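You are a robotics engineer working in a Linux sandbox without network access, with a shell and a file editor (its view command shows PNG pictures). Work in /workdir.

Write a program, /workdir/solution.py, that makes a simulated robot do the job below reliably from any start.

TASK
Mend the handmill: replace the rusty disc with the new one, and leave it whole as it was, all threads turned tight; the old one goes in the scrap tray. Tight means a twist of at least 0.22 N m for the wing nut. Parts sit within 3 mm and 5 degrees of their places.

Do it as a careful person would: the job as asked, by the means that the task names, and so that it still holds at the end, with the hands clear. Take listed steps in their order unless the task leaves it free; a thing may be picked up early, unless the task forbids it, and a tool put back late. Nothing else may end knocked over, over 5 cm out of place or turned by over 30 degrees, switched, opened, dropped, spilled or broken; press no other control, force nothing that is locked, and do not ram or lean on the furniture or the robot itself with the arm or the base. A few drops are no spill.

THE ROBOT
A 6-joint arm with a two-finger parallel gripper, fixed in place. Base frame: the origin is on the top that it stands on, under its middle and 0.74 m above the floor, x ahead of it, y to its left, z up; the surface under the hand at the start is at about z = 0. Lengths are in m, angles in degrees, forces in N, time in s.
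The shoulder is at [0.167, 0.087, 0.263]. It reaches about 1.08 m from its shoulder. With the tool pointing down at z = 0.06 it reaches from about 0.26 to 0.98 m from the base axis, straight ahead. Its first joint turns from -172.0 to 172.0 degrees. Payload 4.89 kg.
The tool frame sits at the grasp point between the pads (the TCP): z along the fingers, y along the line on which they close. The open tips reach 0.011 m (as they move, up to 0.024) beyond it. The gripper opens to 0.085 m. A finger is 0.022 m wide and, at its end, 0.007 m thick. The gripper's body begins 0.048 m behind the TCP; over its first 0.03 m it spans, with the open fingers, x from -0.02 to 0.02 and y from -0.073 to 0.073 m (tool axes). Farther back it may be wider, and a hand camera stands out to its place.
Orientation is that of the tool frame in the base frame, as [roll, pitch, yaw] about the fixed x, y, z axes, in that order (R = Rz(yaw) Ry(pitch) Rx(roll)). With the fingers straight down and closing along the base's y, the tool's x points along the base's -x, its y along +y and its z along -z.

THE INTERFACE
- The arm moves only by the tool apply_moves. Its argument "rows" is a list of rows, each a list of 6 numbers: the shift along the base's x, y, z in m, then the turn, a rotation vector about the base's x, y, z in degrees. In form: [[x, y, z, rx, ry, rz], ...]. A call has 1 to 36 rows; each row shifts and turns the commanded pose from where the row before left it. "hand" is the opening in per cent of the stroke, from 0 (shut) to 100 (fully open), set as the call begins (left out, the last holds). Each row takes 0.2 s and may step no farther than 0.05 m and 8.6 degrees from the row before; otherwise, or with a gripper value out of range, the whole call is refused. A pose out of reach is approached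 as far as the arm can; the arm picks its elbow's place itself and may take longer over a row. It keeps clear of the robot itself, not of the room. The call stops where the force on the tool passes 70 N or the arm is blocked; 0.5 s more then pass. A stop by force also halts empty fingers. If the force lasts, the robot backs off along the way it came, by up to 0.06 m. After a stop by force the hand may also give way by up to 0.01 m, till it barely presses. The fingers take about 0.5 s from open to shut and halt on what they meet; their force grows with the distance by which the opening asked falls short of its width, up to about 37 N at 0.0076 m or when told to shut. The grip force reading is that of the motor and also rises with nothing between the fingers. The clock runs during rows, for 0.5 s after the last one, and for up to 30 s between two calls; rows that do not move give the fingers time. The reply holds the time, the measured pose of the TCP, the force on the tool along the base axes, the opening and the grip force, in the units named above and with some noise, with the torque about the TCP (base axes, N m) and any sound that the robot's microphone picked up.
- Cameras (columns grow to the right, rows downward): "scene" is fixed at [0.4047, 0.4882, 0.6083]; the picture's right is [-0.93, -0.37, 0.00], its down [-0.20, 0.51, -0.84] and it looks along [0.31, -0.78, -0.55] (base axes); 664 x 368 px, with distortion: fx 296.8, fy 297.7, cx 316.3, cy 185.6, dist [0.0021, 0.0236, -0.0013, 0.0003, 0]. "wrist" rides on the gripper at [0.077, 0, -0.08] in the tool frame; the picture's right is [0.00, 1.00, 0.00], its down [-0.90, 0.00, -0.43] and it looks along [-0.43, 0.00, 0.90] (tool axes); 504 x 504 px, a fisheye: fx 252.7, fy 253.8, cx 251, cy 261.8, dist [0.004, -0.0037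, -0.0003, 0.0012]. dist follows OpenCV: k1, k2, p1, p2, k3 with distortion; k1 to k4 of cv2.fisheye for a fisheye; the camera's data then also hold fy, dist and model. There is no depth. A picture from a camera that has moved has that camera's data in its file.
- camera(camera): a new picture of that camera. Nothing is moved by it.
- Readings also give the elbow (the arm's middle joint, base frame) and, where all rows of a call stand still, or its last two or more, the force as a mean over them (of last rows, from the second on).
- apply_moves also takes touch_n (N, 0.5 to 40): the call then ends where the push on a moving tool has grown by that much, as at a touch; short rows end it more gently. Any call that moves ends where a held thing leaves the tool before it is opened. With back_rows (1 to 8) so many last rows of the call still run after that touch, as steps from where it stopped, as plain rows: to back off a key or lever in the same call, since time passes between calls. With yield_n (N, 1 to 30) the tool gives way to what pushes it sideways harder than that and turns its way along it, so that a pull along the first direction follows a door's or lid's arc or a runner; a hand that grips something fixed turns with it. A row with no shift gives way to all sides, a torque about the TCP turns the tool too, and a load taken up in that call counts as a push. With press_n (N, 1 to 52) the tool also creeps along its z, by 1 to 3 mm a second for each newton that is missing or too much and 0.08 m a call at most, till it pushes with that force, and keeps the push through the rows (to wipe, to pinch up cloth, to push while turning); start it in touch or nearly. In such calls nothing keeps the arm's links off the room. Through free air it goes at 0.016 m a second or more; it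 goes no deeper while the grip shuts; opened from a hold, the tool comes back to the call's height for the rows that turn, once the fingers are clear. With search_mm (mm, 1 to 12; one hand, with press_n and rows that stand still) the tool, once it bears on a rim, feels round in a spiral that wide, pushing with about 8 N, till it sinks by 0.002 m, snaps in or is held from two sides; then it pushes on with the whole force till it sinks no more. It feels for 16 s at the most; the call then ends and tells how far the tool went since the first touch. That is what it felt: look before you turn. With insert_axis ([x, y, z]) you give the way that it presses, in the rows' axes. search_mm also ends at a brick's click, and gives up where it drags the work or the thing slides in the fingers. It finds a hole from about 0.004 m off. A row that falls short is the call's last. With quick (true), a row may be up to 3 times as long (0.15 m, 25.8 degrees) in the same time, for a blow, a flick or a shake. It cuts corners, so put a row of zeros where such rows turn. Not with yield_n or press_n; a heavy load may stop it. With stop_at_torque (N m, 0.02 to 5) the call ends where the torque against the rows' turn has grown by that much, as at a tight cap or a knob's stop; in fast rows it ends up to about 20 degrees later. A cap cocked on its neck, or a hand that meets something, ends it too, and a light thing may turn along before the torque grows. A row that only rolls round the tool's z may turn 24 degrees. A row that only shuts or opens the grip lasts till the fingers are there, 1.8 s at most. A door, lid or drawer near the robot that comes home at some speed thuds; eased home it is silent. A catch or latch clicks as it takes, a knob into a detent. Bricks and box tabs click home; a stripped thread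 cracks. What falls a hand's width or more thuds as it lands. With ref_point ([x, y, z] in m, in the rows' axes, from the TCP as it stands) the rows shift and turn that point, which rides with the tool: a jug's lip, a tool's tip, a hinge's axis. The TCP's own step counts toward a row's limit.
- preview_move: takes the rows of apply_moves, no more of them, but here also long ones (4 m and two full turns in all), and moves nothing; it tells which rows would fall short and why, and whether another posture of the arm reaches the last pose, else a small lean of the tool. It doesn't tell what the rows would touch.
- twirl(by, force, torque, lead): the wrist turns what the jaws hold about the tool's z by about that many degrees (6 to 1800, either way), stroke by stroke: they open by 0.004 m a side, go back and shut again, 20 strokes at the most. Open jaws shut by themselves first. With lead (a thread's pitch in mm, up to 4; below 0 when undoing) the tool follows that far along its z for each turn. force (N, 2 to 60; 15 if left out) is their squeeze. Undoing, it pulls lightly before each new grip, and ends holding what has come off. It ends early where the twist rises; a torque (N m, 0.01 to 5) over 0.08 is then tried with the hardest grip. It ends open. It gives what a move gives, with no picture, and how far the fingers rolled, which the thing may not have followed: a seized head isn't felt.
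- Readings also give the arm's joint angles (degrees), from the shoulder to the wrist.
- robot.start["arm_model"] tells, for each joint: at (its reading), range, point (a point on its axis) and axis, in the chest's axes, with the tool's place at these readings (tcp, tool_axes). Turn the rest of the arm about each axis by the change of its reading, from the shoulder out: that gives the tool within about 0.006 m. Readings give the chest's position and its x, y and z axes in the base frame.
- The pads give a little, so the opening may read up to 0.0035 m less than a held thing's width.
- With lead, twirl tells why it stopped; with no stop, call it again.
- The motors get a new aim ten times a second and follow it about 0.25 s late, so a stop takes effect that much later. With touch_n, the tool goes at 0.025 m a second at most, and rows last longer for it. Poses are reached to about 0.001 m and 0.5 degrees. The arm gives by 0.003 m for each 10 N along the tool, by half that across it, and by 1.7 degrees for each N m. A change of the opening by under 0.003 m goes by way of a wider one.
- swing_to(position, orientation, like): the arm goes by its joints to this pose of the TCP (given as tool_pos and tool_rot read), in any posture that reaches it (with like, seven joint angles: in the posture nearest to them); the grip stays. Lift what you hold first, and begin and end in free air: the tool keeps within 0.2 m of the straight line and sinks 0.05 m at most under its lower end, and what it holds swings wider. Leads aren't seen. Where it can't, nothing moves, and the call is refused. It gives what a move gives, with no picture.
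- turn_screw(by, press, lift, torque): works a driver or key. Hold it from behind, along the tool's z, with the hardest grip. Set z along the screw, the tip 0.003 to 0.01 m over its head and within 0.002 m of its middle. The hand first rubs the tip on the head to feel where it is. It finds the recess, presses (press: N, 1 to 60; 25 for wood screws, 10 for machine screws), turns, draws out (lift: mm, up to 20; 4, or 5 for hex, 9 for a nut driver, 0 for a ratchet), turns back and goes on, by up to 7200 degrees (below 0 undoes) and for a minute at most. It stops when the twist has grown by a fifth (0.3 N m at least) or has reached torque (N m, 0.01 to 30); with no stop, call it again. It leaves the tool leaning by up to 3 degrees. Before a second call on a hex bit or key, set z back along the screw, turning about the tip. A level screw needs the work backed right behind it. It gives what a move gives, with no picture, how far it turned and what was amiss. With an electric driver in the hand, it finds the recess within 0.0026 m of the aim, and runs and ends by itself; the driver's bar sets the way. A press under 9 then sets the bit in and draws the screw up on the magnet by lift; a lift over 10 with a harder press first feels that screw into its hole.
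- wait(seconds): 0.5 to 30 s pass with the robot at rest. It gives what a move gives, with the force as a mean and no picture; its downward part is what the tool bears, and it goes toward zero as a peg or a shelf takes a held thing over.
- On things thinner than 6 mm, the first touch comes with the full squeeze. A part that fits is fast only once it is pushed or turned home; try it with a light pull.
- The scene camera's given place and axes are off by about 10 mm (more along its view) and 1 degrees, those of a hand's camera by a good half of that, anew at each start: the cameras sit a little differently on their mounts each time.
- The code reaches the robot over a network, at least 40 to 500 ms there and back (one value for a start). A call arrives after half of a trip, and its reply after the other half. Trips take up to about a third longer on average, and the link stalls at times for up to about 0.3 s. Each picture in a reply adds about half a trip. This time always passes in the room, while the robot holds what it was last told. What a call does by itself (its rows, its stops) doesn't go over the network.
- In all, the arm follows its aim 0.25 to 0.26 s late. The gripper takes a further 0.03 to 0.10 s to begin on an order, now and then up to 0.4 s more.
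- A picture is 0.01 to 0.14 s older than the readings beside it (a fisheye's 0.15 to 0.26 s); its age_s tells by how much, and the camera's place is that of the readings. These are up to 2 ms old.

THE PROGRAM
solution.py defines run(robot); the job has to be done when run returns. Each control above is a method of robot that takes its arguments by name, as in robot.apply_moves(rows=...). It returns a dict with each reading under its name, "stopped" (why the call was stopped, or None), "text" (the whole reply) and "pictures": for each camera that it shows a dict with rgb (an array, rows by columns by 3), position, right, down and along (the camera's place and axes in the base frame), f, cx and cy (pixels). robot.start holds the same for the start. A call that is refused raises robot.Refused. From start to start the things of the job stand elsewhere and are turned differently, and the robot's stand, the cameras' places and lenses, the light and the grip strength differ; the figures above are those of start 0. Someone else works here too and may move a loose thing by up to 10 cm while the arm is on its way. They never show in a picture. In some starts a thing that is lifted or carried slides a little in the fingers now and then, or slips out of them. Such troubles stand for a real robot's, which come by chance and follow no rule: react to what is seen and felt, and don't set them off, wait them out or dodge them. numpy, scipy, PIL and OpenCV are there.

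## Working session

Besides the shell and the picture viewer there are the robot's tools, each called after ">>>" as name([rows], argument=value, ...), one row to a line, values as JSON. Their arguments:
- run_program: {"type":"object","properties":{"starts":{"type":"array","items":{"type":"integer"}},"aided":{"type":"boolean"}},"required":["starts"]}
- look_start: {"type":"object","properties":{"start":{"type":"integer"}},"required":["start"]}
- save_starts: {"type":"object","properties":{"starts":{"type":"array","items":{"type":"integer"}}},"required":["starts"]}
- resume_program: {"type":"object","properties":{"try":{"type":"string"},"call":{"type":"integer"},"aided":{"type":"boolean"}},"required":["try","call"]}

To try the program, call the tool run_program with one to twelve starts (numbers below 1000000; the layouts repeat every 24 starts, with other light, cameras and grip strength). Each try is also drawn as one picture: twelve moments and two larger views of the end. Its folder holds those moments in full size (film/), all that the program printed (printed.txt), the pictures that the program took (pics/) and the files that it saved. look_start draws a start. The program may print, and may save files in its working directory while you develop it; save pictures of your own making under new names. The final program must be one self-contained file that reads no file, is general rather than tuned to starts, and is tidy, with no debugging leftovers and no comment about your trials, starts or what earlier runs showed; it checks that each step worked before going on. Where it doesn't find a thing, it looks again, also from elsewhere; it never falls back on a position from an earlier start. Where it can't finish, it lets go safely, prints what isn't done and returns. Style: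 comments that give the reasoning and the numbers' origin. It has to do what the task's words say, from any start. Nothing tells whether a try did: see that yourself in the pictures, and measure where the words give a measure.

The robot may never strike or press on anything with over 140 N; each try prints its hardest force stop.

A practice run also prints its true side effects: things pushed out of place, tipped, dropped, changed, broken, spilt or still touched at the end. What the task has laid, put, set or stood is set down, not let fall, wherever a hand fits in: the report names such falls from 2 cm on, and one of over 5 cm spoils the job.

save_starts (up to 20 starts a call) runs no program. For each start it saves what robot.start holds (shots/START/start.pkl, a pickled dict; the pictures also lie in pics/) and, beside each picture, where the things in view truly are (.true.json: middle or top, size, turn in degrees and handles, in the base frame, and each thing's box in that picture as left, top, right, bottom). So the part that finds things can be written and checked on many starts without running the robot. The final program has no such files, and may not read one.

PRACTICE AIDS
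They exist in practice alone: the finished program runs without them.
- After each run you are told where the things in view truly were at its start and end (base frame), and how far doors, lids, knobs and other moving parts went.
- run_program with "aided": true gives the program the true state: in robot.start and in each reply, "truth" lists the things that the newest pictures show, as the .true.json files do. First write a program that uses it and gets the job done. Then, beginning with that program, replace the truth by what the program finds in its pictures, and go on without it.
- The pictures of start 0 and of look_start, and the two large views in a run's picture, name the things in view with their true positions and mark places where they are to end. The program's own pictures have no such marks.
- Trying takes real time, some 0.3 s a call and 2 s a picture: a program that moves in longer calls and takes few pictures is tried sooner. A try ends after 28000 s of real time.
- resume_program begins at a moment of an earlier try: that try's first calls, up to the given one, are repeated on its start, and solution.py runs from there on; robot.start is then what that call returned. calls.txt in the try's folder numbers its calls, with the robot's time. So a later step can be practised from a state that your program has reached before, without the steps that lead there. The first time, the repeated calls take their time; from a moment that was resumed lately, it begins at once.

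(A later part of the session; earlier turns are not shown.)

```bash
cd /workdir/dev; wc -l p1.py p2.py p3.py p4.py dbg.py; cat mk.sh; cat p1.py
```

```text
  282 p1.py
  153 p2.py
  194 p3.py
  613 p4.py
   90 dbg.py
 1332 total
cd /workdir/dev; cat p1.py p2.py p3.py p4.py > sol.py
if [ "$1" = final ]; then cp sol.py ../solution.py; else cat sol.py dbg.py > ../solution.py; fi
python3 -m pyflakes sol.py 2>/dev/null; python3 -c "import ast;ast.parse(open('/workdir/solution.py').read())"
"""Mend the handmill: swap its rusty disc for the new one and screw it together again.

Lengths are in m and angles in degrees unless noted; the shapes of the parts are in mm.
"""
import itertools

import cv2
import numpy as np
from scipy import ndimage
from scipy.optimize import least_squares
from scipy.spatial import ConvexHull
from scipy.spatial.transform import Rotation as Rot


# ---------------------------------------------------------------- geometry

UP = np.array([0.0, 0.0, 1.0])


def wrap(angle, period=360.0):
    return (angle + period / 2) % period - period / 2


def turn(axis, angle):
    return Rot.from_euler(axis, angle, degrees=True).as_matrix()


def heading(angle):
    return turn('z', angle)[:, 0]


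def bearing(vector):
    return np.degrees(np.arctan2(vector[..., 1], vector[..., 0]))


def apart(a, b):
    """Distance seen from above."""
    return np.linalg.norm(np.asarray(a)[..., :2] - np.asarray(b)[..., :2], axis=-1)


class Pose:
    """A rigid placement: calling it maps points, multiplying chains placements."""

    def __init__(self, t=(0, 0, 0), R=np.eye(3)):
        self.t, self.R = np.array(t, float), np.array(R, float)
        self.yaw = bearing(self.R[:, 0])
        self.tilt = np.degrees(np.arccos(np.clip(self.R[2, 2], -1, 1)))

    def __call__(self, points):
        return np.asarray(points) @ self.R.T + self.t

    def __mul__(self, other):
        return Pose(self(other.t), self.R @ other.R)

    def inv(self):
        return Pose(-self.R.T @ self.t, self.R.T)


def level(t, yaw):
    return Pose(t, turn('z', yaw))


# ---------------------------------------------------------------- the parts

BRIGHT, DULL, VAGUE = 1, 2, 3  # stands out from the wood / does not / is not to be trusted


class Solid:
    """A convex piece of a part, given by its corners in mm."""

    def __init__(self, corners, finish=BRIGHT):
        self.corners, self.finish = np.array(corners, float) / 1000, finish
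        planes = np.unique(ConvexHull(self.corners).equations.round(7), axis=0)
        self.normals, self.offsets = planes[:, :3], planes[:, 3]
        self.middle = (self.corners.min(0) + self.corners.max(0)) / 2
        self.radius = np.linalg.norm(self.corners - self.middle, axis=1).max()


def rod(rings, x=0, finish=BRIGHT, sides=20):
    """An upright turned piece; rings are (radius, z)."""
    angles = np.arange(sides) * 2 * np.pi / sides
    return Solid([(x + r * np.cos(a), r * np.sin(a), z) for r, z in rings for a in angles], finish)


def pipe(rings, z):
    """A turned piece that lies along y; rings are (radius, y)."""
    angles = np.arange(20) * np.pi / 10
    return Solid([(r * np.cos(a), y, z + r * np.sin(a)) for r, y in rings for a in angles])


def box(xs, ys, zs, finish=BRIGHT):
    return Solid(list(itertools.product(xs, ys, zs)), finish)


# Sizes are measured from close pictures. A part's origin is the middle of its foot, with x
# along the nut's wings, the yoke's bar or the mill's two studs.
WING = ((6, 3), (17, 10), (21, 16), (21, 19.5), (15.5, 24), (11, 20), (6, 10))
NUT = [rod([(7.5, 0), (7.5, 12)]), rod([(4.3, -0.05), (4.3, 12.05)], 0, DULL),
       *(Solid([(side * x, y, z) for y in (-2.5, 2.5) for x, z in WING]) for side in (-1, 1))]
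YOKE = [box((-56, 56), (-8.5, 8.5), (36, 49.5)), rod([(13, 34.5), (13, 51)]),
        rod([(4, 51), (4, 62)]), box((-3.5, 3.5), (-14, 14), (60, 75)),
        *(rod([(11, 0), (11, 50)], x) for x in (-64, 64)),
        *(rod([(4.6, -0.05), (4.6, 50.05)], x, DULL) for x in (-64, 64))]
BODY = [rod([(49, 74), (49, 86)], sides=40), box((-78, 78), (-13.5, 13.5), (66, 76)),
        box((-36, 36), (108, 116), (16, 82)), pipe([(14, 0), (14, 80)], 47),
        pipe([(14, 80), (18, 108)], 47), pipe([(17, -45), (22, -76)], 47),
        *(rod([(4, 76), (4, 142)], x) for x in (-64, 64))]
PLATE, HUB = [(45, 0), (45, 4.5), (16, 9)], [(16, 5), (16, 26)]
DISC = [rod(PLATE, sides=40), rod(HUB, 0, VAGUE)]
DULL_DISC = [rod(PLATE, 0, DULL, 40), rod(HUB, 0, DULL)]
TRAY = [box((-85, 85), (-75, 75), (0, 24))]
BOARD = [box((-130, 130), (-150, 150), (0, 10))]

DISC_SEAT, YOKE_SEAT = Pose((0, 0, 0.086)), Pose((0, 0, 0.078))  # in the mill's frame
NUT_SEATS = [Pose((-0.064, 0, 0.128)), Pose((0.064, 0, 0.128))]
WHOLE_MILL = [(BODY, Pose()), (DULL_DISC, DISC_SEAT), (YOKE, YOKE_SEAT),
              *((NUT, seat) for seat in NUT_SEATS)]


def trace(eye, rays, scene):
    """Cast rays into a list of (solids, pose): the depth, item and finish that each meets."""
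    shape, rays = rays.shape[:-1], rays.reshape(-1, 3)
    depth, owner = np.full(len(rays), np.inf), np.full(len(rays), -1)
    look = np.zeros(len(rays), int)
    for item, (solids, pose) in enumerate(scene):
        origin, d = pose.inv()(eye), rays @ pose.R
        for solid in solids:
            c = solid.middle - origin
            near = np.flatnonzero(c @ c - (d @ c) ** 2 < solid.radius ** 2)
            slope = d[near] @ solid.normals.T + 1e-12
            t = -(solid.normals @ origin + solid.offsets) / slope
            front = np.where(slope < 0, t, -np.inf)
            enter, leave = front.max(1), np.where(slope > 0, t, np.inf).min(1)
            hit = (enter > 0) & (enter < leave) & (enter < depth[near])
            i, face = near[hit], front[hit].argmax(1)
            depth[i], owner[i], look[i] = enter[hit], item, solid.finish
            if solid.finish == BRIGHT:  # steel that mirrors the table takes on its colour
                bounce = rays[i, 2] - 2 * slope[hit, face] * (solid.normals[face] @ pose.R[2])
                look[i[bounce < -0.55]] = DULL
    return depth.reshape(shape), owner.reshape(shape), look.reshape(shape)


# ---------------------------------------------------------------- pictures

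def sample(image, px):
    px = px.astype(np.float32)
    return cv2.remap(image, px[..., 0], px[..., 1], cv2.INTER_LINEAR)


def grid(centre, half, cell, z=0.0):
    """The points of a square plan around centre."""
    steps = np.arange(-round(half / cell), round(half / cell) + 1) * cell
    x, y = np.meshgrid(centre[0] + steps, centre[1] + steps)
    return np.dstack([x, y, np.full_like(x, z)])


def ramp(value, none, full):
    return np.clip((value - none) / (full - none), 0, 1).astype(np.float32)


class View:
    """A picture with its camera and the colour maps that tell the things apart."""

    def __init__(self, picture, fix=np.zeros(6)):
        self.picture = picture
        self.focal = np.array([picture['f'], picture.get('fy', picture['f'])])
        self.centre = np.array([picture['cx'], picture['cy']])
        self.fisheye = picture.get('model') == 'fisheye'
        self.radial = np.array(picture['dist'][:4 if self.fisheye else 2])
        self.hand = []
        self.mount(fix)
        r, g, b = np.moveaxis(cv2.GaussianBlur(picture['rgb'].astype('f4'), (0, 0), 0.6) + 4, 2, 0)
        self.light = np.log((r + g + b) / 3)
        self.tint = np.dstack([r - 1.08 * b, b])  # first layer: zero on steel, however bright
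        # log(R/B) is near 0.1 on steel and over 0.45 on wood and rust; log(R/G) less half of
        # that is about -0.04 on the table, 0.03 on the board, 0.1 on rust and 0.4 on the tray.
        self.warm = np.log(r / b)
        self.ruddy = np.log(r / g) - self.warm / 2
        wood = self.ruddy[(self.warm > 0.45) & (self.ruddy < 0.02)]
        if wood.size > 5000:  # the table gives away the camera's colour cast
            self.ruddy -= np.percentile(wood, 30) + 0.045
        y, x = np.indices(r.shape)
        self.seen = np.ones(r.shape, np.float32)
        self.clear = self.seen
        if self.fisheye:  # the image circle; the fingers stand in its lower two fifths
            self.seen = (np.hypot(x - self.centre[0], y - self.centre[1]) < 255).astype('f4')
            self.clear = self.seen * (y < self.centre[1] + 45)

    def mount(self, fix):
        """Place the camera, with a shift and turn of its own axes as the correction."""
        axes = np.column_stack([self.picture[key] for key in ('right', 'down', 'along')])
        axes = Rot.from_matrix(axes).as_matrix()
        self.eye = self.picture['position'] + axes @ fix[:3]
        self.axes = axes @ Rot.from_rotvec(fix[3:]).as_matrix()

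    def stretch(self, t):
        return 1 + t * t * np.polyval(self.radial[::-1], t * t)

    def project(self, points):
        q = (np.asarray(points) - self.eye) @ self.axes
        r = np.hypot(q[..., 0], q[..., 1]) + 1e-12
        t = np.minimum(np.arctan2(r, q[..., 2]), 1.3)
        t = t if self.fisheye else np.tan(t)
        return q[..., :2] * (t * self.stretch(t) / r)[..., None] * self.focal + self.centre

    def rays(self, px):
        m = (np.asarray(px, float) - self.centre) / self.focal
        t = r = np.linalg.norm(m, axis=-1, keepdims=True) + 1e-12
        for _ in range(4):
            t = r / self.stretch(t)
        t = t if self.fisheye else np.arctan(t)
        return np.concatenate([m * np.sin(t) / r, np.cos(t)], -1) @ self.axes.T

    def on_table(self, px):
        d = self.rays(px)
        return self.eye - d * self.eye[2] / np.minimum(d[..., 2:], -1e-3)


def steel(view):
    return ramp(view.warm, 0.46, 0.18)


def red(view):
    """The tray's gloss pales its colour but leaves this ratio near 0.4; that of rust is near 0.17."""
    return ramp(view.ruddy / np.clip(view.warm, 0.5, 0.85), 0.26, 0.33)


def rust(view):
    return ramp(view.ruddy, 0.01, 0.08) * ramp(view.warm, 0.25, 0.4) * (1 - red(view))


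def table_wood(view):
    return ramp(view.ruddy, 0.012, -0.012) * ramp(view.warm, 0.3, 0.4)


def board_wood(view):
    return ramp(view.ruddy, -0.012, 0.012) * ramp(view.warm, 0.25, 0.35) * (1 - red(view))


def plan(views, colour, points):
    """A colour map at these points: 0.5 where all views show it, -0.5 where none does."""
    total, weight = 0, 0
    for view in views:
        px = view.project(points)
        total = total + sample((colour(view) - 0.5) * view.clear, px)
        weight = weight + sample(view.clear, px)
    return total / np.maximum(weight, 1)


def likeness(views, colour, scene, centre, half, cell, yaws):
    """How well a level thing would match at each yaw and each cell of a square, up to 1.

    The thing's top view is cut into layers, and each is compared with the pictures as they
    fall on a plane at that height: the colour should be on the thing and not just beside it.
    """
    size = max(apart(pose(s.corners), (0, 0)).max() for solids, pose in scene for s in solids)
    rays = grid((0, 0), size + 5 * cell, cell, -9.0)  # seen from 9 m above
    depth, _, look = trace(9 * UP, rays / np.linalg.norm(rays, axis=2, keepdims=True), scene)
    inside = (look == BRIGHT) | (look == VAGUE)
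    distance, nearest = ndimage.distance_transform_edt(~inside, return_indices=True)
    beside = (distance > 1) & (distance <= 4.5)
    weights = (inside / inside.sum() - beside / beside.sum()).astype(np.float32)
    layers = np.round((9 - depth[tuple(nearest)]) / (3 * cell)) * 3 * cell
    margin = len(weights) // 2
    scores = 0
    for z in np.unique(layers[weights != 0]):
        shown = plan(views, colour, grid(centre, (round(half / cell) + margin) * cell, cell, centre[2] + z))
        spins = (cv2.getRotationMatrix2D((margin, margin), -float(yaw), 1) for yaw in yaws)
        stencils = (cv2.warpAffine(weights * (layers == z), spin, weights.shape) for spin in spins)
        scores = scores + np.array([cv2.matchTemplate(shown, s, cv2.TM_CCORR) for s in stencils])
    return scores


def spot(views, cues, centre, half, cell, yaws=(0,), count=1, spacing=0.05):
    """The best few places for a thing as (score, pose); its cues are (colour, scene) pairs."""
    scores = np.mean([likeness(views, *cue, centre, half, cell, yaws) for cue in cues], axis=0)
    points, found = grid(centre, half, cell, centre[2]), []
    for _ in range(count):
        k, y, x = np.unravel_index(scores.argmax(), scores.shape)
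        found.append((float(scores[k, y, x]), level(points[y, x], yaws[k])))
        scores[:, apart(points, points[y, x]) < spacing] = -1
    return found
```

```bash
cd /workdir/dev; cat p2.py p3.py
```

```text
def outline(view, scene, own):
    """Points on the borders where the first items of a scene show steel, and the way out of it."""
    corners = view.project(np.vstack([pose(s.corners) for solids, pose in scene[:own] for s in solids]))
    low, high = np.maximum(corners.min(0) - 8, 0), np.minimum(corners.max(0) + 8, view.seen.shape[::-1])
    if (high - low).min() < 8:
        return np.zeros((0, 3)), np.zeros((0, 2))
    step = max(0.5, np.sqrt(np.prod(high - low)) / 220)
    px = np.dstack(np.meshgrid(np.arange(low[0], high[0], step), np.arange(low[1], high[1], step)))
    depth, owner, look = trace(view.eye, view.rays(px), scene)
    mine = ((look == BRIGHT) & (owner < own)).astype(np.float32)
    vague = (look == VAGUE) | ((look == BRIGHT) & (owner >= own)) | (sample(view.seen, px) < 1)
    vague = ndimage.maximum_filter(vague, 2 * int(2.5 / step) + 1)
    gy, gx = np.gradient(cv2.GaussianBlur(mine, (0, 0), 1.5))
    edge = (mine > ndimage.binary_erosion(mine, border_value=1)) & ~vague & (np.hypot(gx, gy) > 0.15)
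    out = -np.c_[gx[edge], gy[edge]]
    out /= np.linalg.norm(out, axis=1, keepdims=True)
    border = px[edge] + out * step / 2 * np.abs(out).max(1, keepdims=True)
    return view.eye + view.rays(border) * depth[edge][:, None], out


def edges(view, px, out, reach):
    """How many pixels along out the picture turns from steel to wood, and whether it does."""
    s = np.arange(-reach - 2, reach + 2.01, 0.5)
    tint, blue = np.moveaxis(sample(view.tint, px[:, None] + s[None, :, None] * out[:, None]), 2, 0)
    rise, s = tint[:, 4:] - tint[:, :-4], s[3:-3]
    a, b, c = rise[:, :-2], rise[:, 1:-1], rise[:, 2:]
    peaks = (b >= a) & (b > c) & (b > 0.11 * blue[:, 6:])
    best = (peaks * b * np.exp(-0.5 * (s / reach) ** 2)).argmax(1)
    a, b, c, found = (m[np.arange(len(px)), best] for m in (a, b, c, peaks))
    return s[best] + 0.5 * np.clip(0.5 * (a - c) / np.minimum(a - 2 * b + c, -1e-6), -1, 1), found


def fit(views, parts, start, play, others=(), axes=np.eye(3), reaches=(8, 4, 2.5, 2)):
    """Move parts, a list of (solids, pose), as one till their outline meets that in the views.

    play is how far they may be from start: mm along and degrees about the given axes.
    others hide them or stand behind them. Returns the pose and the share of outline that fits.
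    """
    play = np.array(play) * np.repeat([0.001, np.pi / 180], 3)

    def moved(x):
        step = x[:6] * play
        return Pose(start.t + axes @ step[:3], Rot.from_rotvec(axes @ step[3:]).as_matrix() @ start.R)

    def across(x):  # the last unknown is the tenths of a pixel by which blur swells the steel
        pose = moved(x)
        return np.concatenate([(v.project(pose(p)) * out).sum(1) for v, p, out in marks]) + 0.1 * x[6]

    x = np.zeros(7)
    for reach in reaches:
        pose, marks = moved(x), []
        for view in views:
            scene = [(solids, pose * place) for solids, place in parts] + list(others) + view.hand
            points, out = outline(view, scene, len(parts))
            if len(points):
                marks.append((view, pose.inv()(points), out))
        if not marks:
            return pose, 0.0
        for width in (reach, max(2, reach / 2)):
            found = [edges(v, v.project(moved(x)(p)), out, width) for v, p, out in marks]
            offset, ok = map(np.concatenate, zip(*found))
            aim = across(x) - 0.1 * x[6] + offset
            for _ in range(4):  # Gauss-Newton; some ten neighbouring points tell as much as one
                miss = across(x) - aim
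                slope = np.column_stack([(across(x + d * 1e-3) - aim - miss) * 1e3 for d in np.eye(7)])
                weighted = slope.T * (0.1 * ok / (1 + (4 * miss / width) ** 2))
                x = x - np.linalg.solve(weighted @ slope + np.eye(7), weighted @ miss + x)
    return moved(x), float(np.mean(ok & (abs(across(x) - aim) < 1.2)))


def along_ribs(views, pose):
    """Turn a disc's pose onto its eight ribs; every other one is square to its hole."""
    angle, r = np.meshgrid(np.radians(np.arange(0, 360, 0.5)), np.arange(23, 40))
    points = pose(np.dstack([r * np.cos(angle), r * np.sin(angle), 12.5 - 0.155 * r]) / 1000)
    lines = 0
    for view in views:
        light = sample(view.light, view.project(points))
        lines = lines + abs(light - ndimage.median_filter(light, (1, 41), mode='wrap')).mean(0)
    lines = ndimage.gaussian_filter1d(lines.reshape(8, -1).sum(0), 4, mode='wrap')
    return pose * level((0, 0, 0), wrap(lines.argmax() / 2, 45))


def grain_matches(views, centre, reach):
    """Pixels at which two views show the same grain of the table, away from the mill at centre."""
    cell, half = 0.0012, 12
    points, margin = grid(centre, 0.36, cell), half + reach
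    usable = np.pad(apart(points, centre)[margin:-margin, margin:-margin] > 0.16, margin)
    maps = []
    for view in views:
        px = view.project(points)
        light = sample(view.light, px)
        grain = cv2.GaussianBlur(light, (0, 0), 0.6) - cv2.GaussianBlur(light, (0, 0), 4)
        shown = ndimage.minimum_filter(sample(view.clear, px), 2 * half + 1) > 0.99
        maps.append((np.clip(grain, -0.06, 0.06), shown & usable))
    matches = []
    for i, j in itertools.combinations(range(len(views)), 2):
        (first, first_shown), (second, second_shown) = maps[i], maps[j]
        corners = cv2.goodFeaturesToTrack(first, 250, 0.01, 14, blockSize=15,
                                          mask=(first_shown & second_shown).astype(np.uint8))
        pairs = []
        for x, y in () if corners is None else corners[:, 0].astype(int):
            scores = cv2.matchTemplate(second[y - margin:y + margin + 1, x - margin:x + margin + 1],
                                       first[y - half:y + half + 1, x - half:x + half + 1],
                                       cv2.TM_CCOEFF_NORMED)
            _, top, _, (u, v) = cv2.minMaxLoc(scores)
            if top < 0.7 or not (0 < u < 2 * reach and 0 < v < 2 * reach):
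                continue
            n = scores[v - 1:v + 2, u - 1:u + 2]
            skew = (n[0, 2] + n[2, 0] - n[2, 2] - n[0, 0]) / 4
            bend = [[2 * top - n[1, 2] - n[1, 0], skew], [skew, 2 * top - n[2, 1] - n[0, 1]]]
            if np.linalg.eigvalsh(bend)[0] > 0.02:  # a peak, not a ridge along the grain
                peak = np.linalg.solve(bend, [n[1, 2] - n[1, 0], n[2, 1] - n[0, 1]]) / 2 + (u, v)
                pairs.append((points[y, x], points[y, x] + np.r_[(peak - reach) * cell, 0]))
        if pairs:
            here, there = np.swapaxes(pairs, 0, 1)
            matches.append((views[i], views[i].project(here), views[j], views[j].project(there)))
    return matches


def calibrate(views, centre):
    """Find how the wrist camera really sits, by making the table agree between the views.

    Returns the correction for View.mount and the number of matches that bear it out.
    """
    def misses(fix):
        for view in views:
            view.mount(fix)
        return np.concatenate([(b.project(a.on_table(here)) - there).ravel() for a, here, b, there in matches])

    fix = np.zeros(6)
    for reach, scales in ((24, (3, 1, 0.4)), (4, (0.3,))):
        matches = grain_matches(views, centre, reach)
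        if not matches:
            return fix, 0
        for scale in scales:
            fix = least_squares(misses, fix, loss='cauchy', f_scale=scale, x_scale=0.01).x
        agree = np.sum(np.linalg.norm(misses(fix).reshape(-1, 2), axis=1) < 0.8)
    return fix, int(agree)


def fingers(gap):
    """The room that the fingers take in the tool's frame, with a little to spare."""
    inner, tip = gap * 500 - 0.5, fingertips(gap) * 1000 + 1
    pads = [box((-12, 12), (side * inner, side * (inner + 11)), (-25, tip), VAGUE) for side in (-1, 1)]
    links = [box((-16, 16), (side * (inner + 4), side * (inner + 24)), (-50, tip - 24), VAGUE) for side in (-1, 1)]
    return pads + links


def fingertips(gap):
    """How far the fingers reach beyond the tool point: 24 mm shut, 22 half open, 11 open."""
    return 0.024 - 0.013 * (max(gap, 0) / 0.085) ** 2.7


# ---------------------------------------------------------------- the arm

class Stuck(Exception):
    """The job cannot go on."""


class Slipped(Exception):
    """The held part has left the fingers."""


STILL = [0.0] * 6
DOWN = np.diag([1.0, -1.0, -1.0])
STROKE = 0.085         # of the gripper
UPPER_ARM, FOREARM = 0.425, 0.392  # these and the wrist's offsets are from the arm's model
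WRIST_OFFSET = 0.1333  # the wrist runs this far beside the plane of the first joint
ROLL_LIMIT = 170       # the last joint ends at 175
SWING_LIMIT = -101     # some 5 degrees farther to the right the arm meets the robot's body
GIVE = 0.00015         # m for each N across the tool
CRUISE = 0.25          # at this height the camera swings clear over the leaflet


def pointing_down(point, yaw):
    """The tool with its fingers straight down and its camera on the side of yaw."""
    return Pose(point, turn('z', yaw) @ DOWN)


def raised(pose, dz):
    return Pose(pose.t + dz * UP, pose.R)


def at_least(pose, z):
    return raised(pose, max(0, z - pose.t[2]))


def row(a, b):
    return np.r_[b.t - a.t, Rot.from_matrix(b.R @ a.R.T).as_rotvec(degrees=True)]


def roll_rows(angle, step=23):
    """Rows that roll the downward tool clockwise, which is the way to tighten."""
    count = int(abs(angle) / step) + 1
    return [[0, 0, 0, 0, 0, -angle / count]] * count


def opening(gap):
    return float(np.clip(100 * gap / STROKE, 0, 100))


class Arm:
    """Moves are planned from the commanded pose, aim: each call lands some 0.5 mm off it, at random."""

    def __init__(self, robot):
        self.robot = robot
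        self.axis = np.array(robot.start['arm_model']['point'][0][:2])
        self.width = None  # of what the fingers hold
        self.wary = 0.0    # added room for the elbow, once it has met something
        self.read(robot.start)
        self.aim = self.tool

    def read(self, reply):
        self.tool = Pose(reply['tool_pos'], turn('xyz', reply['tool_rot']))
        self.gap = reply['finger_gap']
        self.force = np.array(reply.get('mean force', reply['force']))
        self.twist = reply['wrist_torque'][2]
        self.leant = 'leant on' in reply.get('text', '')

    def outward(self, point):
        return heading(bearing(point[:2] - self.axis))

    def swing(self, point):
        """The first joint's angle with the tool straight over a point."""
        beside = np.arcsin(min(1, WRIST_OFFSET / apart(point, self.axis)))
        return bearing(self.outward(point)) - np.degrees(beside)

    def roll(self, pose):
        """The last joint's angle at a pose of the tool."""
        return wrap(self.swing(pose.t) + 180 - pose.yaw)

    def rolled(self, point, roll):
        return pointing_down(point, self.swing(point) + 180 - roll)

    def wide(self, pose, more=0.0):
        """The nearest pose at which the arm has room to swing.

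        The nearer and higher the tool, the farther back the elbow stands. Swung to the right it is
        over the table; otherwise it is behind the foot, where a wall or a pier may be, and has to
        stay nearly over the shoulder.
        """
        back = np.interp(bearing(self.outward(pose.t)), (-15, 5), (0.11, 0.03))
        drop = np.sqrt(UPPER_ARM ** 2 - back ** 2) - pose.t[2] + 0.021  # from the elbow to the wrist
        ahead = np.sqrt(max(FOREARM ** 2 - drop ** 2, 0)) - back + 0.1
        least = max(np.hypot(ahead, WRIST_OFFSET), 0.3) + self.wary + more
        point = np.r_[self.axis, pose.t[2]] + np.clip(apart(pose.t, self.axis), least, 0.8) * self.outward(pose.t)
        hub = Pose(np.r_[self.axis, 0])
        point = (hub * level((0, 0, 0), max(0, SWING_LIMIT - self.swing(point))) * hub.inv())(point)
        return Pose(point, turn('z', self.swing(point) - self.swing(pose.t)) @ pose.R)

    def path(self, poses, step=0.04, angle=8.0):
        """Rows through the poses that go round the base and never wind the wrist past its end."""
        rows, here = [], self.aim
        for a, b in zip([here, *poses], poses):
            spin = self.swing(b.t) - self.swing(a.t) - self.roll(b) + self.roll(a)
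            ends = np.array([[apart(p.t, self.axis), bearing(self.outward(p.t)), p.t[2], yaw,
                              *Rot.from_matrix(pointing_down(p.t, p.yaw).R.T @ p.R).as_rotvec(degrees=True)]
                             for p, yaw in ((a, a.yaw), (b, a.yaw + spin))])
            change = ends[1] - ends[0]
            length = np.linalg.norm(change[:3] * [1, np.radians(ends[:, 0].max()), 1])
            count = int(np.ceil(max(length / step, (abs(spin) + np.linalg.norm(change[4:])) / angle) - 1e-6))
            for r, side, z, yaw, *lean in np.linspace(*ends, count + 1)[1:]:
                there = pointing_down(np.r_[self.axis, z] + r * heading(side), yaw)
                there = there * Pose(R=Rot.from_rotvec(lean, degrees=True).as_matrix())
                rows.append(row(here, there))
                here = there
        return rows

    def route(self, goal, clear):
        """Waypoints up, across and down, or None if out of reach; clear gives the safe height over a point."""
        ends, ways = [self.aim, goal], []
        if apart(self.aim.t, goal.t) < 0.15 and abs(self.roll(goal) - self.roll(self.aim)) < 50:
            height = max(clear(p.t) for p in ends)
            ways.append([at_least(p, height) for p in ends] + [goal])
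        low = [at_least(p, clear(p.t)) for p in ends]
        for more in (0, 0.04):
            ways.append([low[0], *(self.wide(at_least(p, CRUISE), more) for p in ends), low[1], goal])
        for way in ways:
            rows = np.array(self.path(way, 0.12, 25) + [STILL])
            if 'would fall short' not in self.robot.preview_move(rows=rows.tolist()):
                return way
        return None

    def do(self, rows, **options):
        """Run rows. Returns why they were stopped, if they were."""
        for first in range(0, len(rows), 36):
            batch = np.array(rows[first:first + 36], float)
            reply = self.robot.apply_moves(rows=batch.tolist(), **options)
            self.read(reply)
            for step in batch:
                self.aim = Pose(self.aim.t + step[:3], Rot.from_rotvec(step[3:], degrees=True).as_matrix() @ self.aim.R)
            miss = abs(row(self.aim, self.tool))
            if reply['stopped'] or 'press_n' in options or miss[:3].max() > 0.008 or miss[3:].max() > 3:
                self.aim = self.tool
            if self.width and self.gap < self.width - 0.004:
                self.width = None
                raise Slipped
            if reply['stopped']:
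                return reply['stopped']
        return None

    def travel(self, goal, clear, tries=3, **options):
        """Go to a pose; tells whether the arm got there."""
        for _ in range(tries):
            way = self.route(goal, clear)
            if way is None:
                break
            step = 0.025 if self.width else 0.04  # what slips out of a slow hand is apt to land upright
            stopped = self.do(self.path(way, step) + [STILL], **options)
            if self.leant or stopped and 'held thing' not in stopped:  # never push on: ease off, leave more room
                self.wary += 0.03
                if self.wary > 0.1 or self.shift(0.03 * self.outward(self.tool.t), 0.01, touch_n=15):
                    raise Stuck('something is in the way of the arm')
            elif not stopped and np.linalg.norm(self.tool.t - goal.t) < 0.008:
                self.aim = Pose(0.75 * self.aim.t + 0.25 * self.tool.t, self.aim.R)  # errors don't pile up
                return True
        return False

    def shift(self, vector, step=0.02, still=0, **options):
        count = int(np.linalg.norm(vector) / step) + 1
        return self.do([[*(np.array(vector) / count), 0, 0, 0]] * count + [STILL] * still, **options)

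    def feel_down(self, distance, force=3, step=0.004):
        """Go down till the tool touches; tells whether it did."""
        start = self.aim
        touched = bool(self.shift(-distance * UP, step, touch_n=force))
        if touched:
            self.aim = raised(start, self.tool.t[2] - start.t[2])
        return touched

    def weigh(self):
        self.do([STILL] * 3)
        return self.force

    def open(self, gap, rows=()):
        self.width = None
        self.do([STILL] * (3 if len(rows) else 1) + list(rows), hand=opening(gap))

    def grip(self, width):
        """Close on something of a known width, with the full squeeze; tells whether it is there."""
        self.do([STILL] * 3, hand=opening(width - 0.012))
        if self.gap > width + 0.003:  # the fingers may be slow to start
            self.do([STILL] * 2)
        self.width = width if abs(self.gap - width) < 0.003 else None
        return bool(self.width)
```

```bash
cd /workdir/dev; sed -n 1,330p p4.py
```

```text
# ---------------------------------------------------------------- the job

TRIES = 6
PITCH = 0.00125   # M8
NUT_FREE = 0.136  # height of a nut's foot where its thread begins, 6.4 turns over its seat
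TIGHT = 0.5       # N m: the 0.22 asked for, with ample room for the noise of the reading
FORK = 0.022      # at this gap the nut's hub is free and the fingers' edges bear on its wings,
FORK_LAG = 37     # which then trail the tool by so many degrees;
FORK_LEAD = 15    # the fingers are put in so far round toward that
HOME = 0.004      # a part in the hand that rests less high over its seat than this is in
NUT_REACH = 0.24  # nearer to the base axis the hand cannot roll freely over a nut
MILL_CUES = [(steel, WHOLE_MILL), (rust, [(DISC, DISC_SEAT)])]


class Part:
    """A loose part: how it looks, how it is held and where it was last seen."""

    def __init__(self, name, solids, colour, cell, height, width, hold, period):
        self.name, self.solids, self.colour, self.height = name, solids, colour, height
        self.cell = cell      # of the plan on which it is looked for
        self.width = width    # between the fingers, which close along the part's x
        self.hold = hold      # of the tool point over its foot: the tips just clear what is below
        self.period = period  # the turn after which it looks the same
        self.seat = None      # its pose in the mill's frame, while it is on the mill
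        self.pose = None      # its pose in the room otherwise
        self.leads = []       # more places to look, after it has slipped

    def grips(self):
        """The tool poses, in the part's frame, in which it can be held; leaning ones reach nearer."""
        return [pointing_down((self.hold + 0.0025 * (lean != 0)) * UP, 90 + yaw)
                * Pose((0, 0, 0.015)) * Pose(R=turn('y', lean)) * Pose((0, 0, -0.015))
                for yaw in range(0, 360, self.period) for lean in (0, -15, 15)]


class Job:
    def __init__(self, robot):
        self.robot, self.arm = robot, Arm(robot)
        self.fix = np.zeros(6)
        self.mill = self.tray = None
        self.nuts = [Part('wing nut', NUT, steel, 0.0012, 0.024, 0.042, 0.0255, 180) for _ in NUT_SEATS]
        self.yoke = Part('yoke', YOKE, steel, 0.002, 0.078, 0.008, 0.085, 180)
        self.old = Part('rusty disc', DISC, rust, 0.002, 0.026, 0.032, 0.034, 45)
        self.new = Part('new disc', DISC, steel, 0.002, 0.026, 0.032, 0.034, 45)
        self.parts = [self.new, self.old, self.yoke, *self.nuts]
        for part, seat in zip(self.parts[1:], [DISC_SEAT, YOKE_SEAT, *NUT_SEATS]):
            part.seat = seat
        self.in_work = None
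        self.held = Pose()        # the held part's pose in the tool's frame
        self.drawn = np.zeros(3)  # how far the mill was drawn from its place

    # ---- getting about

    def clear(self, point):
        """The tool's safe height: over the mill's 0.152, else over the parked yoke's 0.088."""
        hang = max(0.025, self.held.t[2] if self.arm.width else 0)
        way = [point, self.arm.wide(Pose(np.r_[point[:2], CRUISE])).t]
        return hang + (0.1 if self.mill and apart(way, self.mill.t).min() > 0.21 else 0.17)

    def go(self, pose, **options):
        if not self.arm.travel(pose, self.clear, **options):
            raise Stuck('the arm cannot get to where it has to go')

    def awkward(self, pose):
        """A cost for a tool pose: too near something tall or the wrist's end, leaning, far to roll."""
        hand = pose([(0.11, 0, -0.08), (0, -0.075, -0.06), (0, 0.075, -0.06), (-0.05, 0, -0.08)])
        cells = (hand[:, 1::-1] - self.map[0, 0, 1::-1]) / 0.005
        room = ndimage.map_coordinates(self.clearance, cells.T, order=1)
        cost = np.maximum(0.05 - room, 0)[hand[:, 2] < 0.29].sum()
        cost += np.maximum(0.13 - apart(hand, self.mill.t), 0)[hand[:, 2] < 0.17].sum()
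        cost += max(0.19 - apart(hand[0], self.arm.axis), 0) + 0.005 * (180 - pose.tilt)
        roll = self.arm.roll(pose)
        return cost + (abs(roll) > ROLL_LIMIT) + 2e-5 * abs(roll - self.arm.roll(self.arm.aim))

    def best(self, poses, extra=lambda pose: 0):
        """The least awkward of some tool poses that the arm can reach."""
        for pose in sorted(poses, key=lambda pose: self.awkward(pose) + extra(pose)):
            if abs(self.arm.roll(pose)) < ROLL_LIMIT + 3 and self.arm.route(pose, self.clear):
                return pose
        raise Stuck('a place is out of reach')

    # ---- looking

    def picture(self):
        view = View(self.robot.camera(camera='wrist')['pictures']['wrist'], self.fix)
        view.hand = [(fingers(self.arm.gap), self.arm.tool)]
        return view

    def lookout(self, pose):
        return self.arm.wide(at_least(pose, self.clear(pose.t)))

    def look_from(self, pose):
        self.arm.travel(self.lookout(pose), self.clear, 1)  # a picture from short of there is of use too
        return self.picture()

    def look_round(self, centre, height, rolls=(-130, -45, 45, 130)):
        """Pictures to all sides from over a place."""
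        point = self.arm.wide(Pose(np.r_[centre[:2], height])).t
        rolls = sorted(rolls, reverse=bool(self.arm.roll(self.arm.aim) > 0))
        return [self.look_from(self.arm.rolled(point, roll)) for roll in rolls]

    def look_at(self, target, height, sides=(-0.04, 0.04)):
        """Pictures from either side of a target, with the camera as nearly over it as may be."""
        def cost(pose):
            return self.awkward(pose) + max(abs(pose.inv()(target)[0] - 0.065) - 0.025, 0)

        above = [self.arm.rolled(np.r_[target[:2], height], roll) for roll in range(-150, 151, 30)]
        options = [[self.lookout(pose * Pose((-0.06, side, 0))) for side in sides] for pose in above]
        poses = min(options, key=lambda poses: max(map(cost, poses)))
        return [self.look_from(pose) for pose in sorted(poses, key=lambda pose: apart(pose.t, self.arm.aim.t))]

    def assembly(self, without=None):
        """The mill with what is on it now, in its own frame."""
        return [(BODY, Pose())] + [(DULL_DISC if part is self.old else part.solids, part.seat)
                                   for part in self.parts if part.seat and part is not without]

    def lying_about(self, but):
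        return [part for part in self.parts if part.pose and not part.seat and part is not but]

    def surroundings(self, part):
        """What may hide a part or stand behind it."""
        loose = [(other.solids, other.pose) for other in self.lying_about(part) if other is not self.old]
        return loose + [(solids, self.mill * seat) for solids, seat in self.assembly(part)]

    def find_mill(self):
        """The mill is steel around a patch of rust. Any one picture may show it, to about 3 cm."""
        views = [View(picture) for picture in self.robot.start['pictures'].values()]
        for centre in (self.arm.tool.t, (0.42, 0), (0.35, 0.25), (0.35, -0.25), None):
            found = [spot([view], MILL_CUES, (0.35, 0, 0), 0.6, 0.006, range(0, 360, 10))[0] for view in views]
            score, pose = max(found, key=lambda pair: pair[0])
            if score > 0.32:  # the mill scores about 0.5, anything else in the room about 0.2
                return pose
            if centre is not None:
                views = self.look_round(centre, 0.36)
        raise Stuck('the mill is nowhere to be seen')

    def survey(self):
        """Calibrate the wrist camera and find the mill, the new disc, the tray and free places."""
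        self.arm.open(STROKE)
        centre = self.find_mill().t
        views = self.look_round(centre, 0.33)
        self.mill = spot(views, MILL_CUES, centre, 0.15, 0.004, range(0, 360, 6))[0][1]
        # Views from other places and heights pin down what rolling alone leaves open.
        for x, height, rolls in ((0.12, 0.3, (-100, 100)), (-0.2, 0.27, (-120, 0, 120))):
            views += self.look_round(self.mill((x, -0.03, 0)), height, rolls)
        self.fix, support = calibrate(views, self.mill.t)
        if support < 60:
            raise Stuck('the table shows too little grain to calibrate the camera')
        self.map_table(views)
        self.tray = spot(views, [(red, [(TRAY, Pose())])], self.mill.t, 0.6, 0.005, range(0, 180, 10))[0][1]
        self.new.pose = spot(views, [(steel, [(DISC, Pose())])], self.mill.t + 0.005 * UP, 0.6, 0.004)[0][1]

    def map_table(self, views):
        """Map the level places, on the parts board and the bare table, and what stands tall."""
        self.map = grid(self.mill.t, 0.7, 0.005)
        bare = ndimage.binary_closing(plan(views, table_wood, self.map) > 0.1, iterations=3)
        score, board = spot(views, [(board_wood, [(BOARD, Pose())])], self.mill((-0.4, 0, 0)),
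                            0.3, 0.006, range(0, 180, 4))[0]
        on_board = (abs(board.inv()(self.map)[..., :2]) < (0.125, 0.145)).all(2) & (score > 0.55)
        self.floor = 0.01 * on_board
        self.flat = 0.005 * np.maximum(*map(ndimage.distance_transform_edt, (bare & ~on_board, on_board)))
        # Walls, leaflet and the robot's foot are grey and wide; what wasn't seen counts as tall.
        grey = (plan(views, steel, self.map) >= 0) & (apart(self.map, self.mill.t) > 0.14)
        self.clearance = 0.005 * ndimage.distance_transform_edt(~ndimage.binary_opening(grey, np.ones((21, 21))))

    def locate_mill(self):
        """The mill stands loose, so it is measured again before each piece of work on it."""
        for height in (0.22, 0.26, 0.3):
            views, parts = self.look_at(self.mill.t + 0.1 * UP, height), self.assembly()
            pose, share = fit(views, parts, self.mill, (5, 5, 0, 0, 0, 3))
            if share < 0.5:
                guess = spot(views, [(steel, parts)], self.mill.t, 0.13, 0.003, self.mill.yaw + np.arange(-45, 46, 3))[0][1]
                pose, share = max((pose, share), fit(views, parts, guess, (5, 5, 0, 0, 0, 3)), key=lambda pair: pair[1])
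            if share > 0.35:  # a false match has under 0.2
                moved, self.mill = apart(pose.t, self.mill.t), pose
                if moved < 0.03:
                    return views
        raise Stuck('the mill cannot be made out')

    def locate_tray(self):
        for height in (CRUISE, 0.3, 0.36):
            views = self.look_at(self.tray.t, height, (0,)) if height < 0.36 else self.look_round(self.mill.t, height)
            score, pose = spot(views, [(red, [(TRAY, Pose())])], self.tray.t, 0.2, 0.003, range(0, 180, 5))[0]
            if score > 0.5:
                moved, self.tray = apart(pose.t, self.tray.t), pose
                if moved < 0.04:
                    return
        raise Stuck('the scrap tray cannot be found')

    def make_out(self, part, views, guess):
        """Refine a guess at a part. Rust shows no sharp outline, so it is matched by area."""
        if part is self.old:
            found = [spot(views, [(rust, [(DISC, Pose())])], guess.t + dz * UP, 0.012, 0.001)[0]
                     for dz in (-0.005, 0, 0.005, 0.01, 0.015)]
            return max(found, key=lambda pair: pair[0])[::-1]
        lean = 8 if part is self.new else 2
        pose, share = fit(views, [(part.solids, Pose())], guess, (4, 4, 6, lean, lean, 6), self.surroundings(part))
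        if pose.tilt < 5:  # within the error of the fit, so it stands flat
            pose, share = fit(views, [(part.solids, Pose())], level(pose.t, pose.yaw), (2, 2, 3, 0, 0, 3),
                              self.surroundings(part), reaches=(3, 2))
        return (along_ribs(views, pose) if part is self.new else pose), share

    def locate(self, part):
        """Find a loose part: where it was, else nearby, else by looking round from higher up."""
        cues, yaws = [(part.colour, [(part.solids, Pose())])], range(0, 180, 6) if part.period == 180 else (0,)
        leads, part.leads = part.leads + [part.pose], []
        centres = [part.pose.t, self.mill.t]
        for _ in range(2 * TRIES):
            if not leads and centres:
                views = self.look_round(centres.pop(0), 0.3)
                found = spot(views, cues, np.r_[self.arm.tool.t[:2], 0.005], 0.45, 1.5 * part.cell, yaws, 8)
                leads = [pose for score, pose in found if score > 0.3 and self.unclaimed(part, pose)][:3]
            if not leads:
                continue
            lead = leads.pop(0)
            views = self.look_at(lead.t, self.clear(lead.t) + part.hold / 4)
            found = spot(views, cues, lead.t, 0.13, part.cell, yaws, 3)
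            for guess in [lead] * bool(lead.t[2] > 0.05) + [pose for score, pose in found if score > 0.3]:
                pose, share = self.make_out(part, views, guess)
                if share > 0.55 and self.unclaimed(part, pose):
                    if apart(pose.t, lead.t) < 0.03:
                        part.pose = pose
                        return
                    leads.insert(0, pose)  # it has moved: look again from over it
                    break
        raise Stuck(f'the {part.name} cannot be found')

    def unclaimed(self, part, pose):
        """Whether a find is within reach and not one of the other parts."""
        others = [other.pose.t for other in self.lying_about(part)]
        return 0.2 < apart(pose.t, self.arm.axis) < 0.9 and all(apart(pose.t, t) > 0.03 for t in others)

    # ---- picking up and setting down

    def close_on(self, part, pose):
        """Grip a part that stands at pose; tells whether the fingers have it."""
        arm = self.arm
        goal = self.best([pose * grip for grip in part.grips()])
        self.go(raised(goal, 0.03), hand=opening(part.width + 0.018))
        if arm.feel_down(0.03, 5, 0.005):
            arm.shift(0.002 * UP)
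        if arm.tool.t[2] > goal.t[2] + 0.007 or not arm.grip(part.width):
            self.let_go(part)
            return False
        self.held = Pose(arm.tool.inv()(pose.t) * (1, 0, 1), goal.R.T @ pose.R)  # the fingers centre and square it
        return True

    def let_go(self, part):
        self.arm.open(part.width + 0.016)
        self.arm.shift(0.045 * UP)

    def take(self, part, pose):
        """Grip a part and lift it clear of its studs or its place; tells whether that worked."""
        if not self.close_on(part, pose):
            return False
        part.seat, part.pose = None, pose
        self.arm.shift((0.072 if part is self.yoke else 0.03) * UP, 0.008)
        return True

    def sits_well(self, part):
        """See how the part sits in the fingers; tells whether it is still square and deep in them."""
        if part is self.old:
            return True
        view, tool = self.picture(), self.arm.tool
        tries = [fit([view], [(part.solids, Pose())], raised(tool * self.held, -drop), (2, 0.5, 4, 0.5, 4, 0.3),
                     self.surroundings(part), tool.R, (8, 4, 2)) for drop in (0, 0.005, 0.01)]
        pose, share = max(tries, key=lambda pair: pair[1])
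        change = (tool * self.held).inv() * pose
        if share < 0.5:
            return True
        square = change.tilt < 5 and apart(change.t, (0, 0)) < 0.0025
        if not square:
            self.held = tool.inv() * pose
        elif abs(change.t[2]) > 0.002:  # less is within the error of the fit
            self.held = self.held * Pose(change.t * UP)
        return square and self.held.t[2] < part.hold + 0.006

    def free_place(self, part):
        """A level place for a part, clear of the others and of all that is tall, well within reach."""
        size = {self.yoke: 0.085, self.new: 0.055}.get(part, 0.035)
        reach, to_mill = apart(self.map, self.arm.axis), apart(self.map, self.mill.t)
        side = bearing(self.map[..., :2] - self.arm.axis)
        lacks = [3 * (size + 0.01 - self.flat), 0.14 - self.clearance, 0.21 + size - to_mill,
                 3 * (0.33 - reach), 0.2 * (0.39 - reach), reach - 0.72, 0.015 * (abs(side - 4) - 76),
                 size + 0.13 - apart(self.map, self.tray.t)]
        for other in self.lying_about(part):
            lacks.append(size + {self.yoke: 0.15, self.new: 0.1}.get(other, 0.08) - apart(self.map, other.pose.t))
        cost = np.maximum(lacks, 0).sum(0) + 0.02 * to_mill - 0.3 * self.floor
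        y, x = np.unravel_index(cost.argmin(), cost.shape)
        return self.map[y, x] + self.floor[y, x] * UP

    def set_down(self, part, goal):
        """Lower the held part to the tool pose goal and let go; tells whether it came to rest there."""
        arm = self.arm
        self.go(raised(goal, 0.028))
        if not arm.feel_down(0.05) or arm.tool.t[2] > goal.t[2] + 0.016:
            return False
        rest = arm.tool * self.held
        part.pose = level(np.r_[rest.t[:2], np.clip(rest.t[2], 0, 0.01)], rest.yaw)
        self.let_go(part)
        return True

    def park(self, part):
        for _ in range(TRIES):
            self.sits_well(part)
            place = self.free_place(part)
            if self.set_down(part, self.best([level(place, yaw) * self.held.inv() for yaw in range(0, 360, 20)])):
                return True
            self.flat = np.minimum(self.flat, apart(self.map, place) - 0.06)  # something lies there
            self.arm.shift(0.06 * UP)
        raise Stuck(f'there is no place for the {part.name}')

    def scrap(self, part):
        """Lay the rusty disc in the tray, off centre or leaning if the middle is out of reach."""
        arm = self.arm
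        for _ in range(TRIES):
            self.locate_tray()
            places = []
            for lean, x, y in itertools.product((0, 7, 14), (-0.026, 0, 0.026), (-0.016, 0, 0.016)):
                # The wrist finds most room outward and toward the front.
                way = turn('z', np.interp(arm.swing(self.tray.t), (-110, -90), (50, 0))) @ arm.outward(self.tray.t)
                places.append(Pose(self.tray((x, y, 0.004 + 0.045 * np.sin(np.radians(lean)))),
                                   Rot.from_rotvec(lean * np.cross(UP, way), degrees=True).as_matrix()))
            poses = [min((place * level((0, 0, 0), yaw) * self.held.inv() for yaw in range(0, 360, 30)), key=self.awkward)
                     for place in places]
            if self.set_down(part, self.best(poses, lambda pose: apart(pose.t, self.tray.t))):
                self.locate_tray()
                self.locate(part)
                return bool((abs(self.tray.inv()(part.pose.t)) < (0.045, 0.035, 0.015)).all())
```

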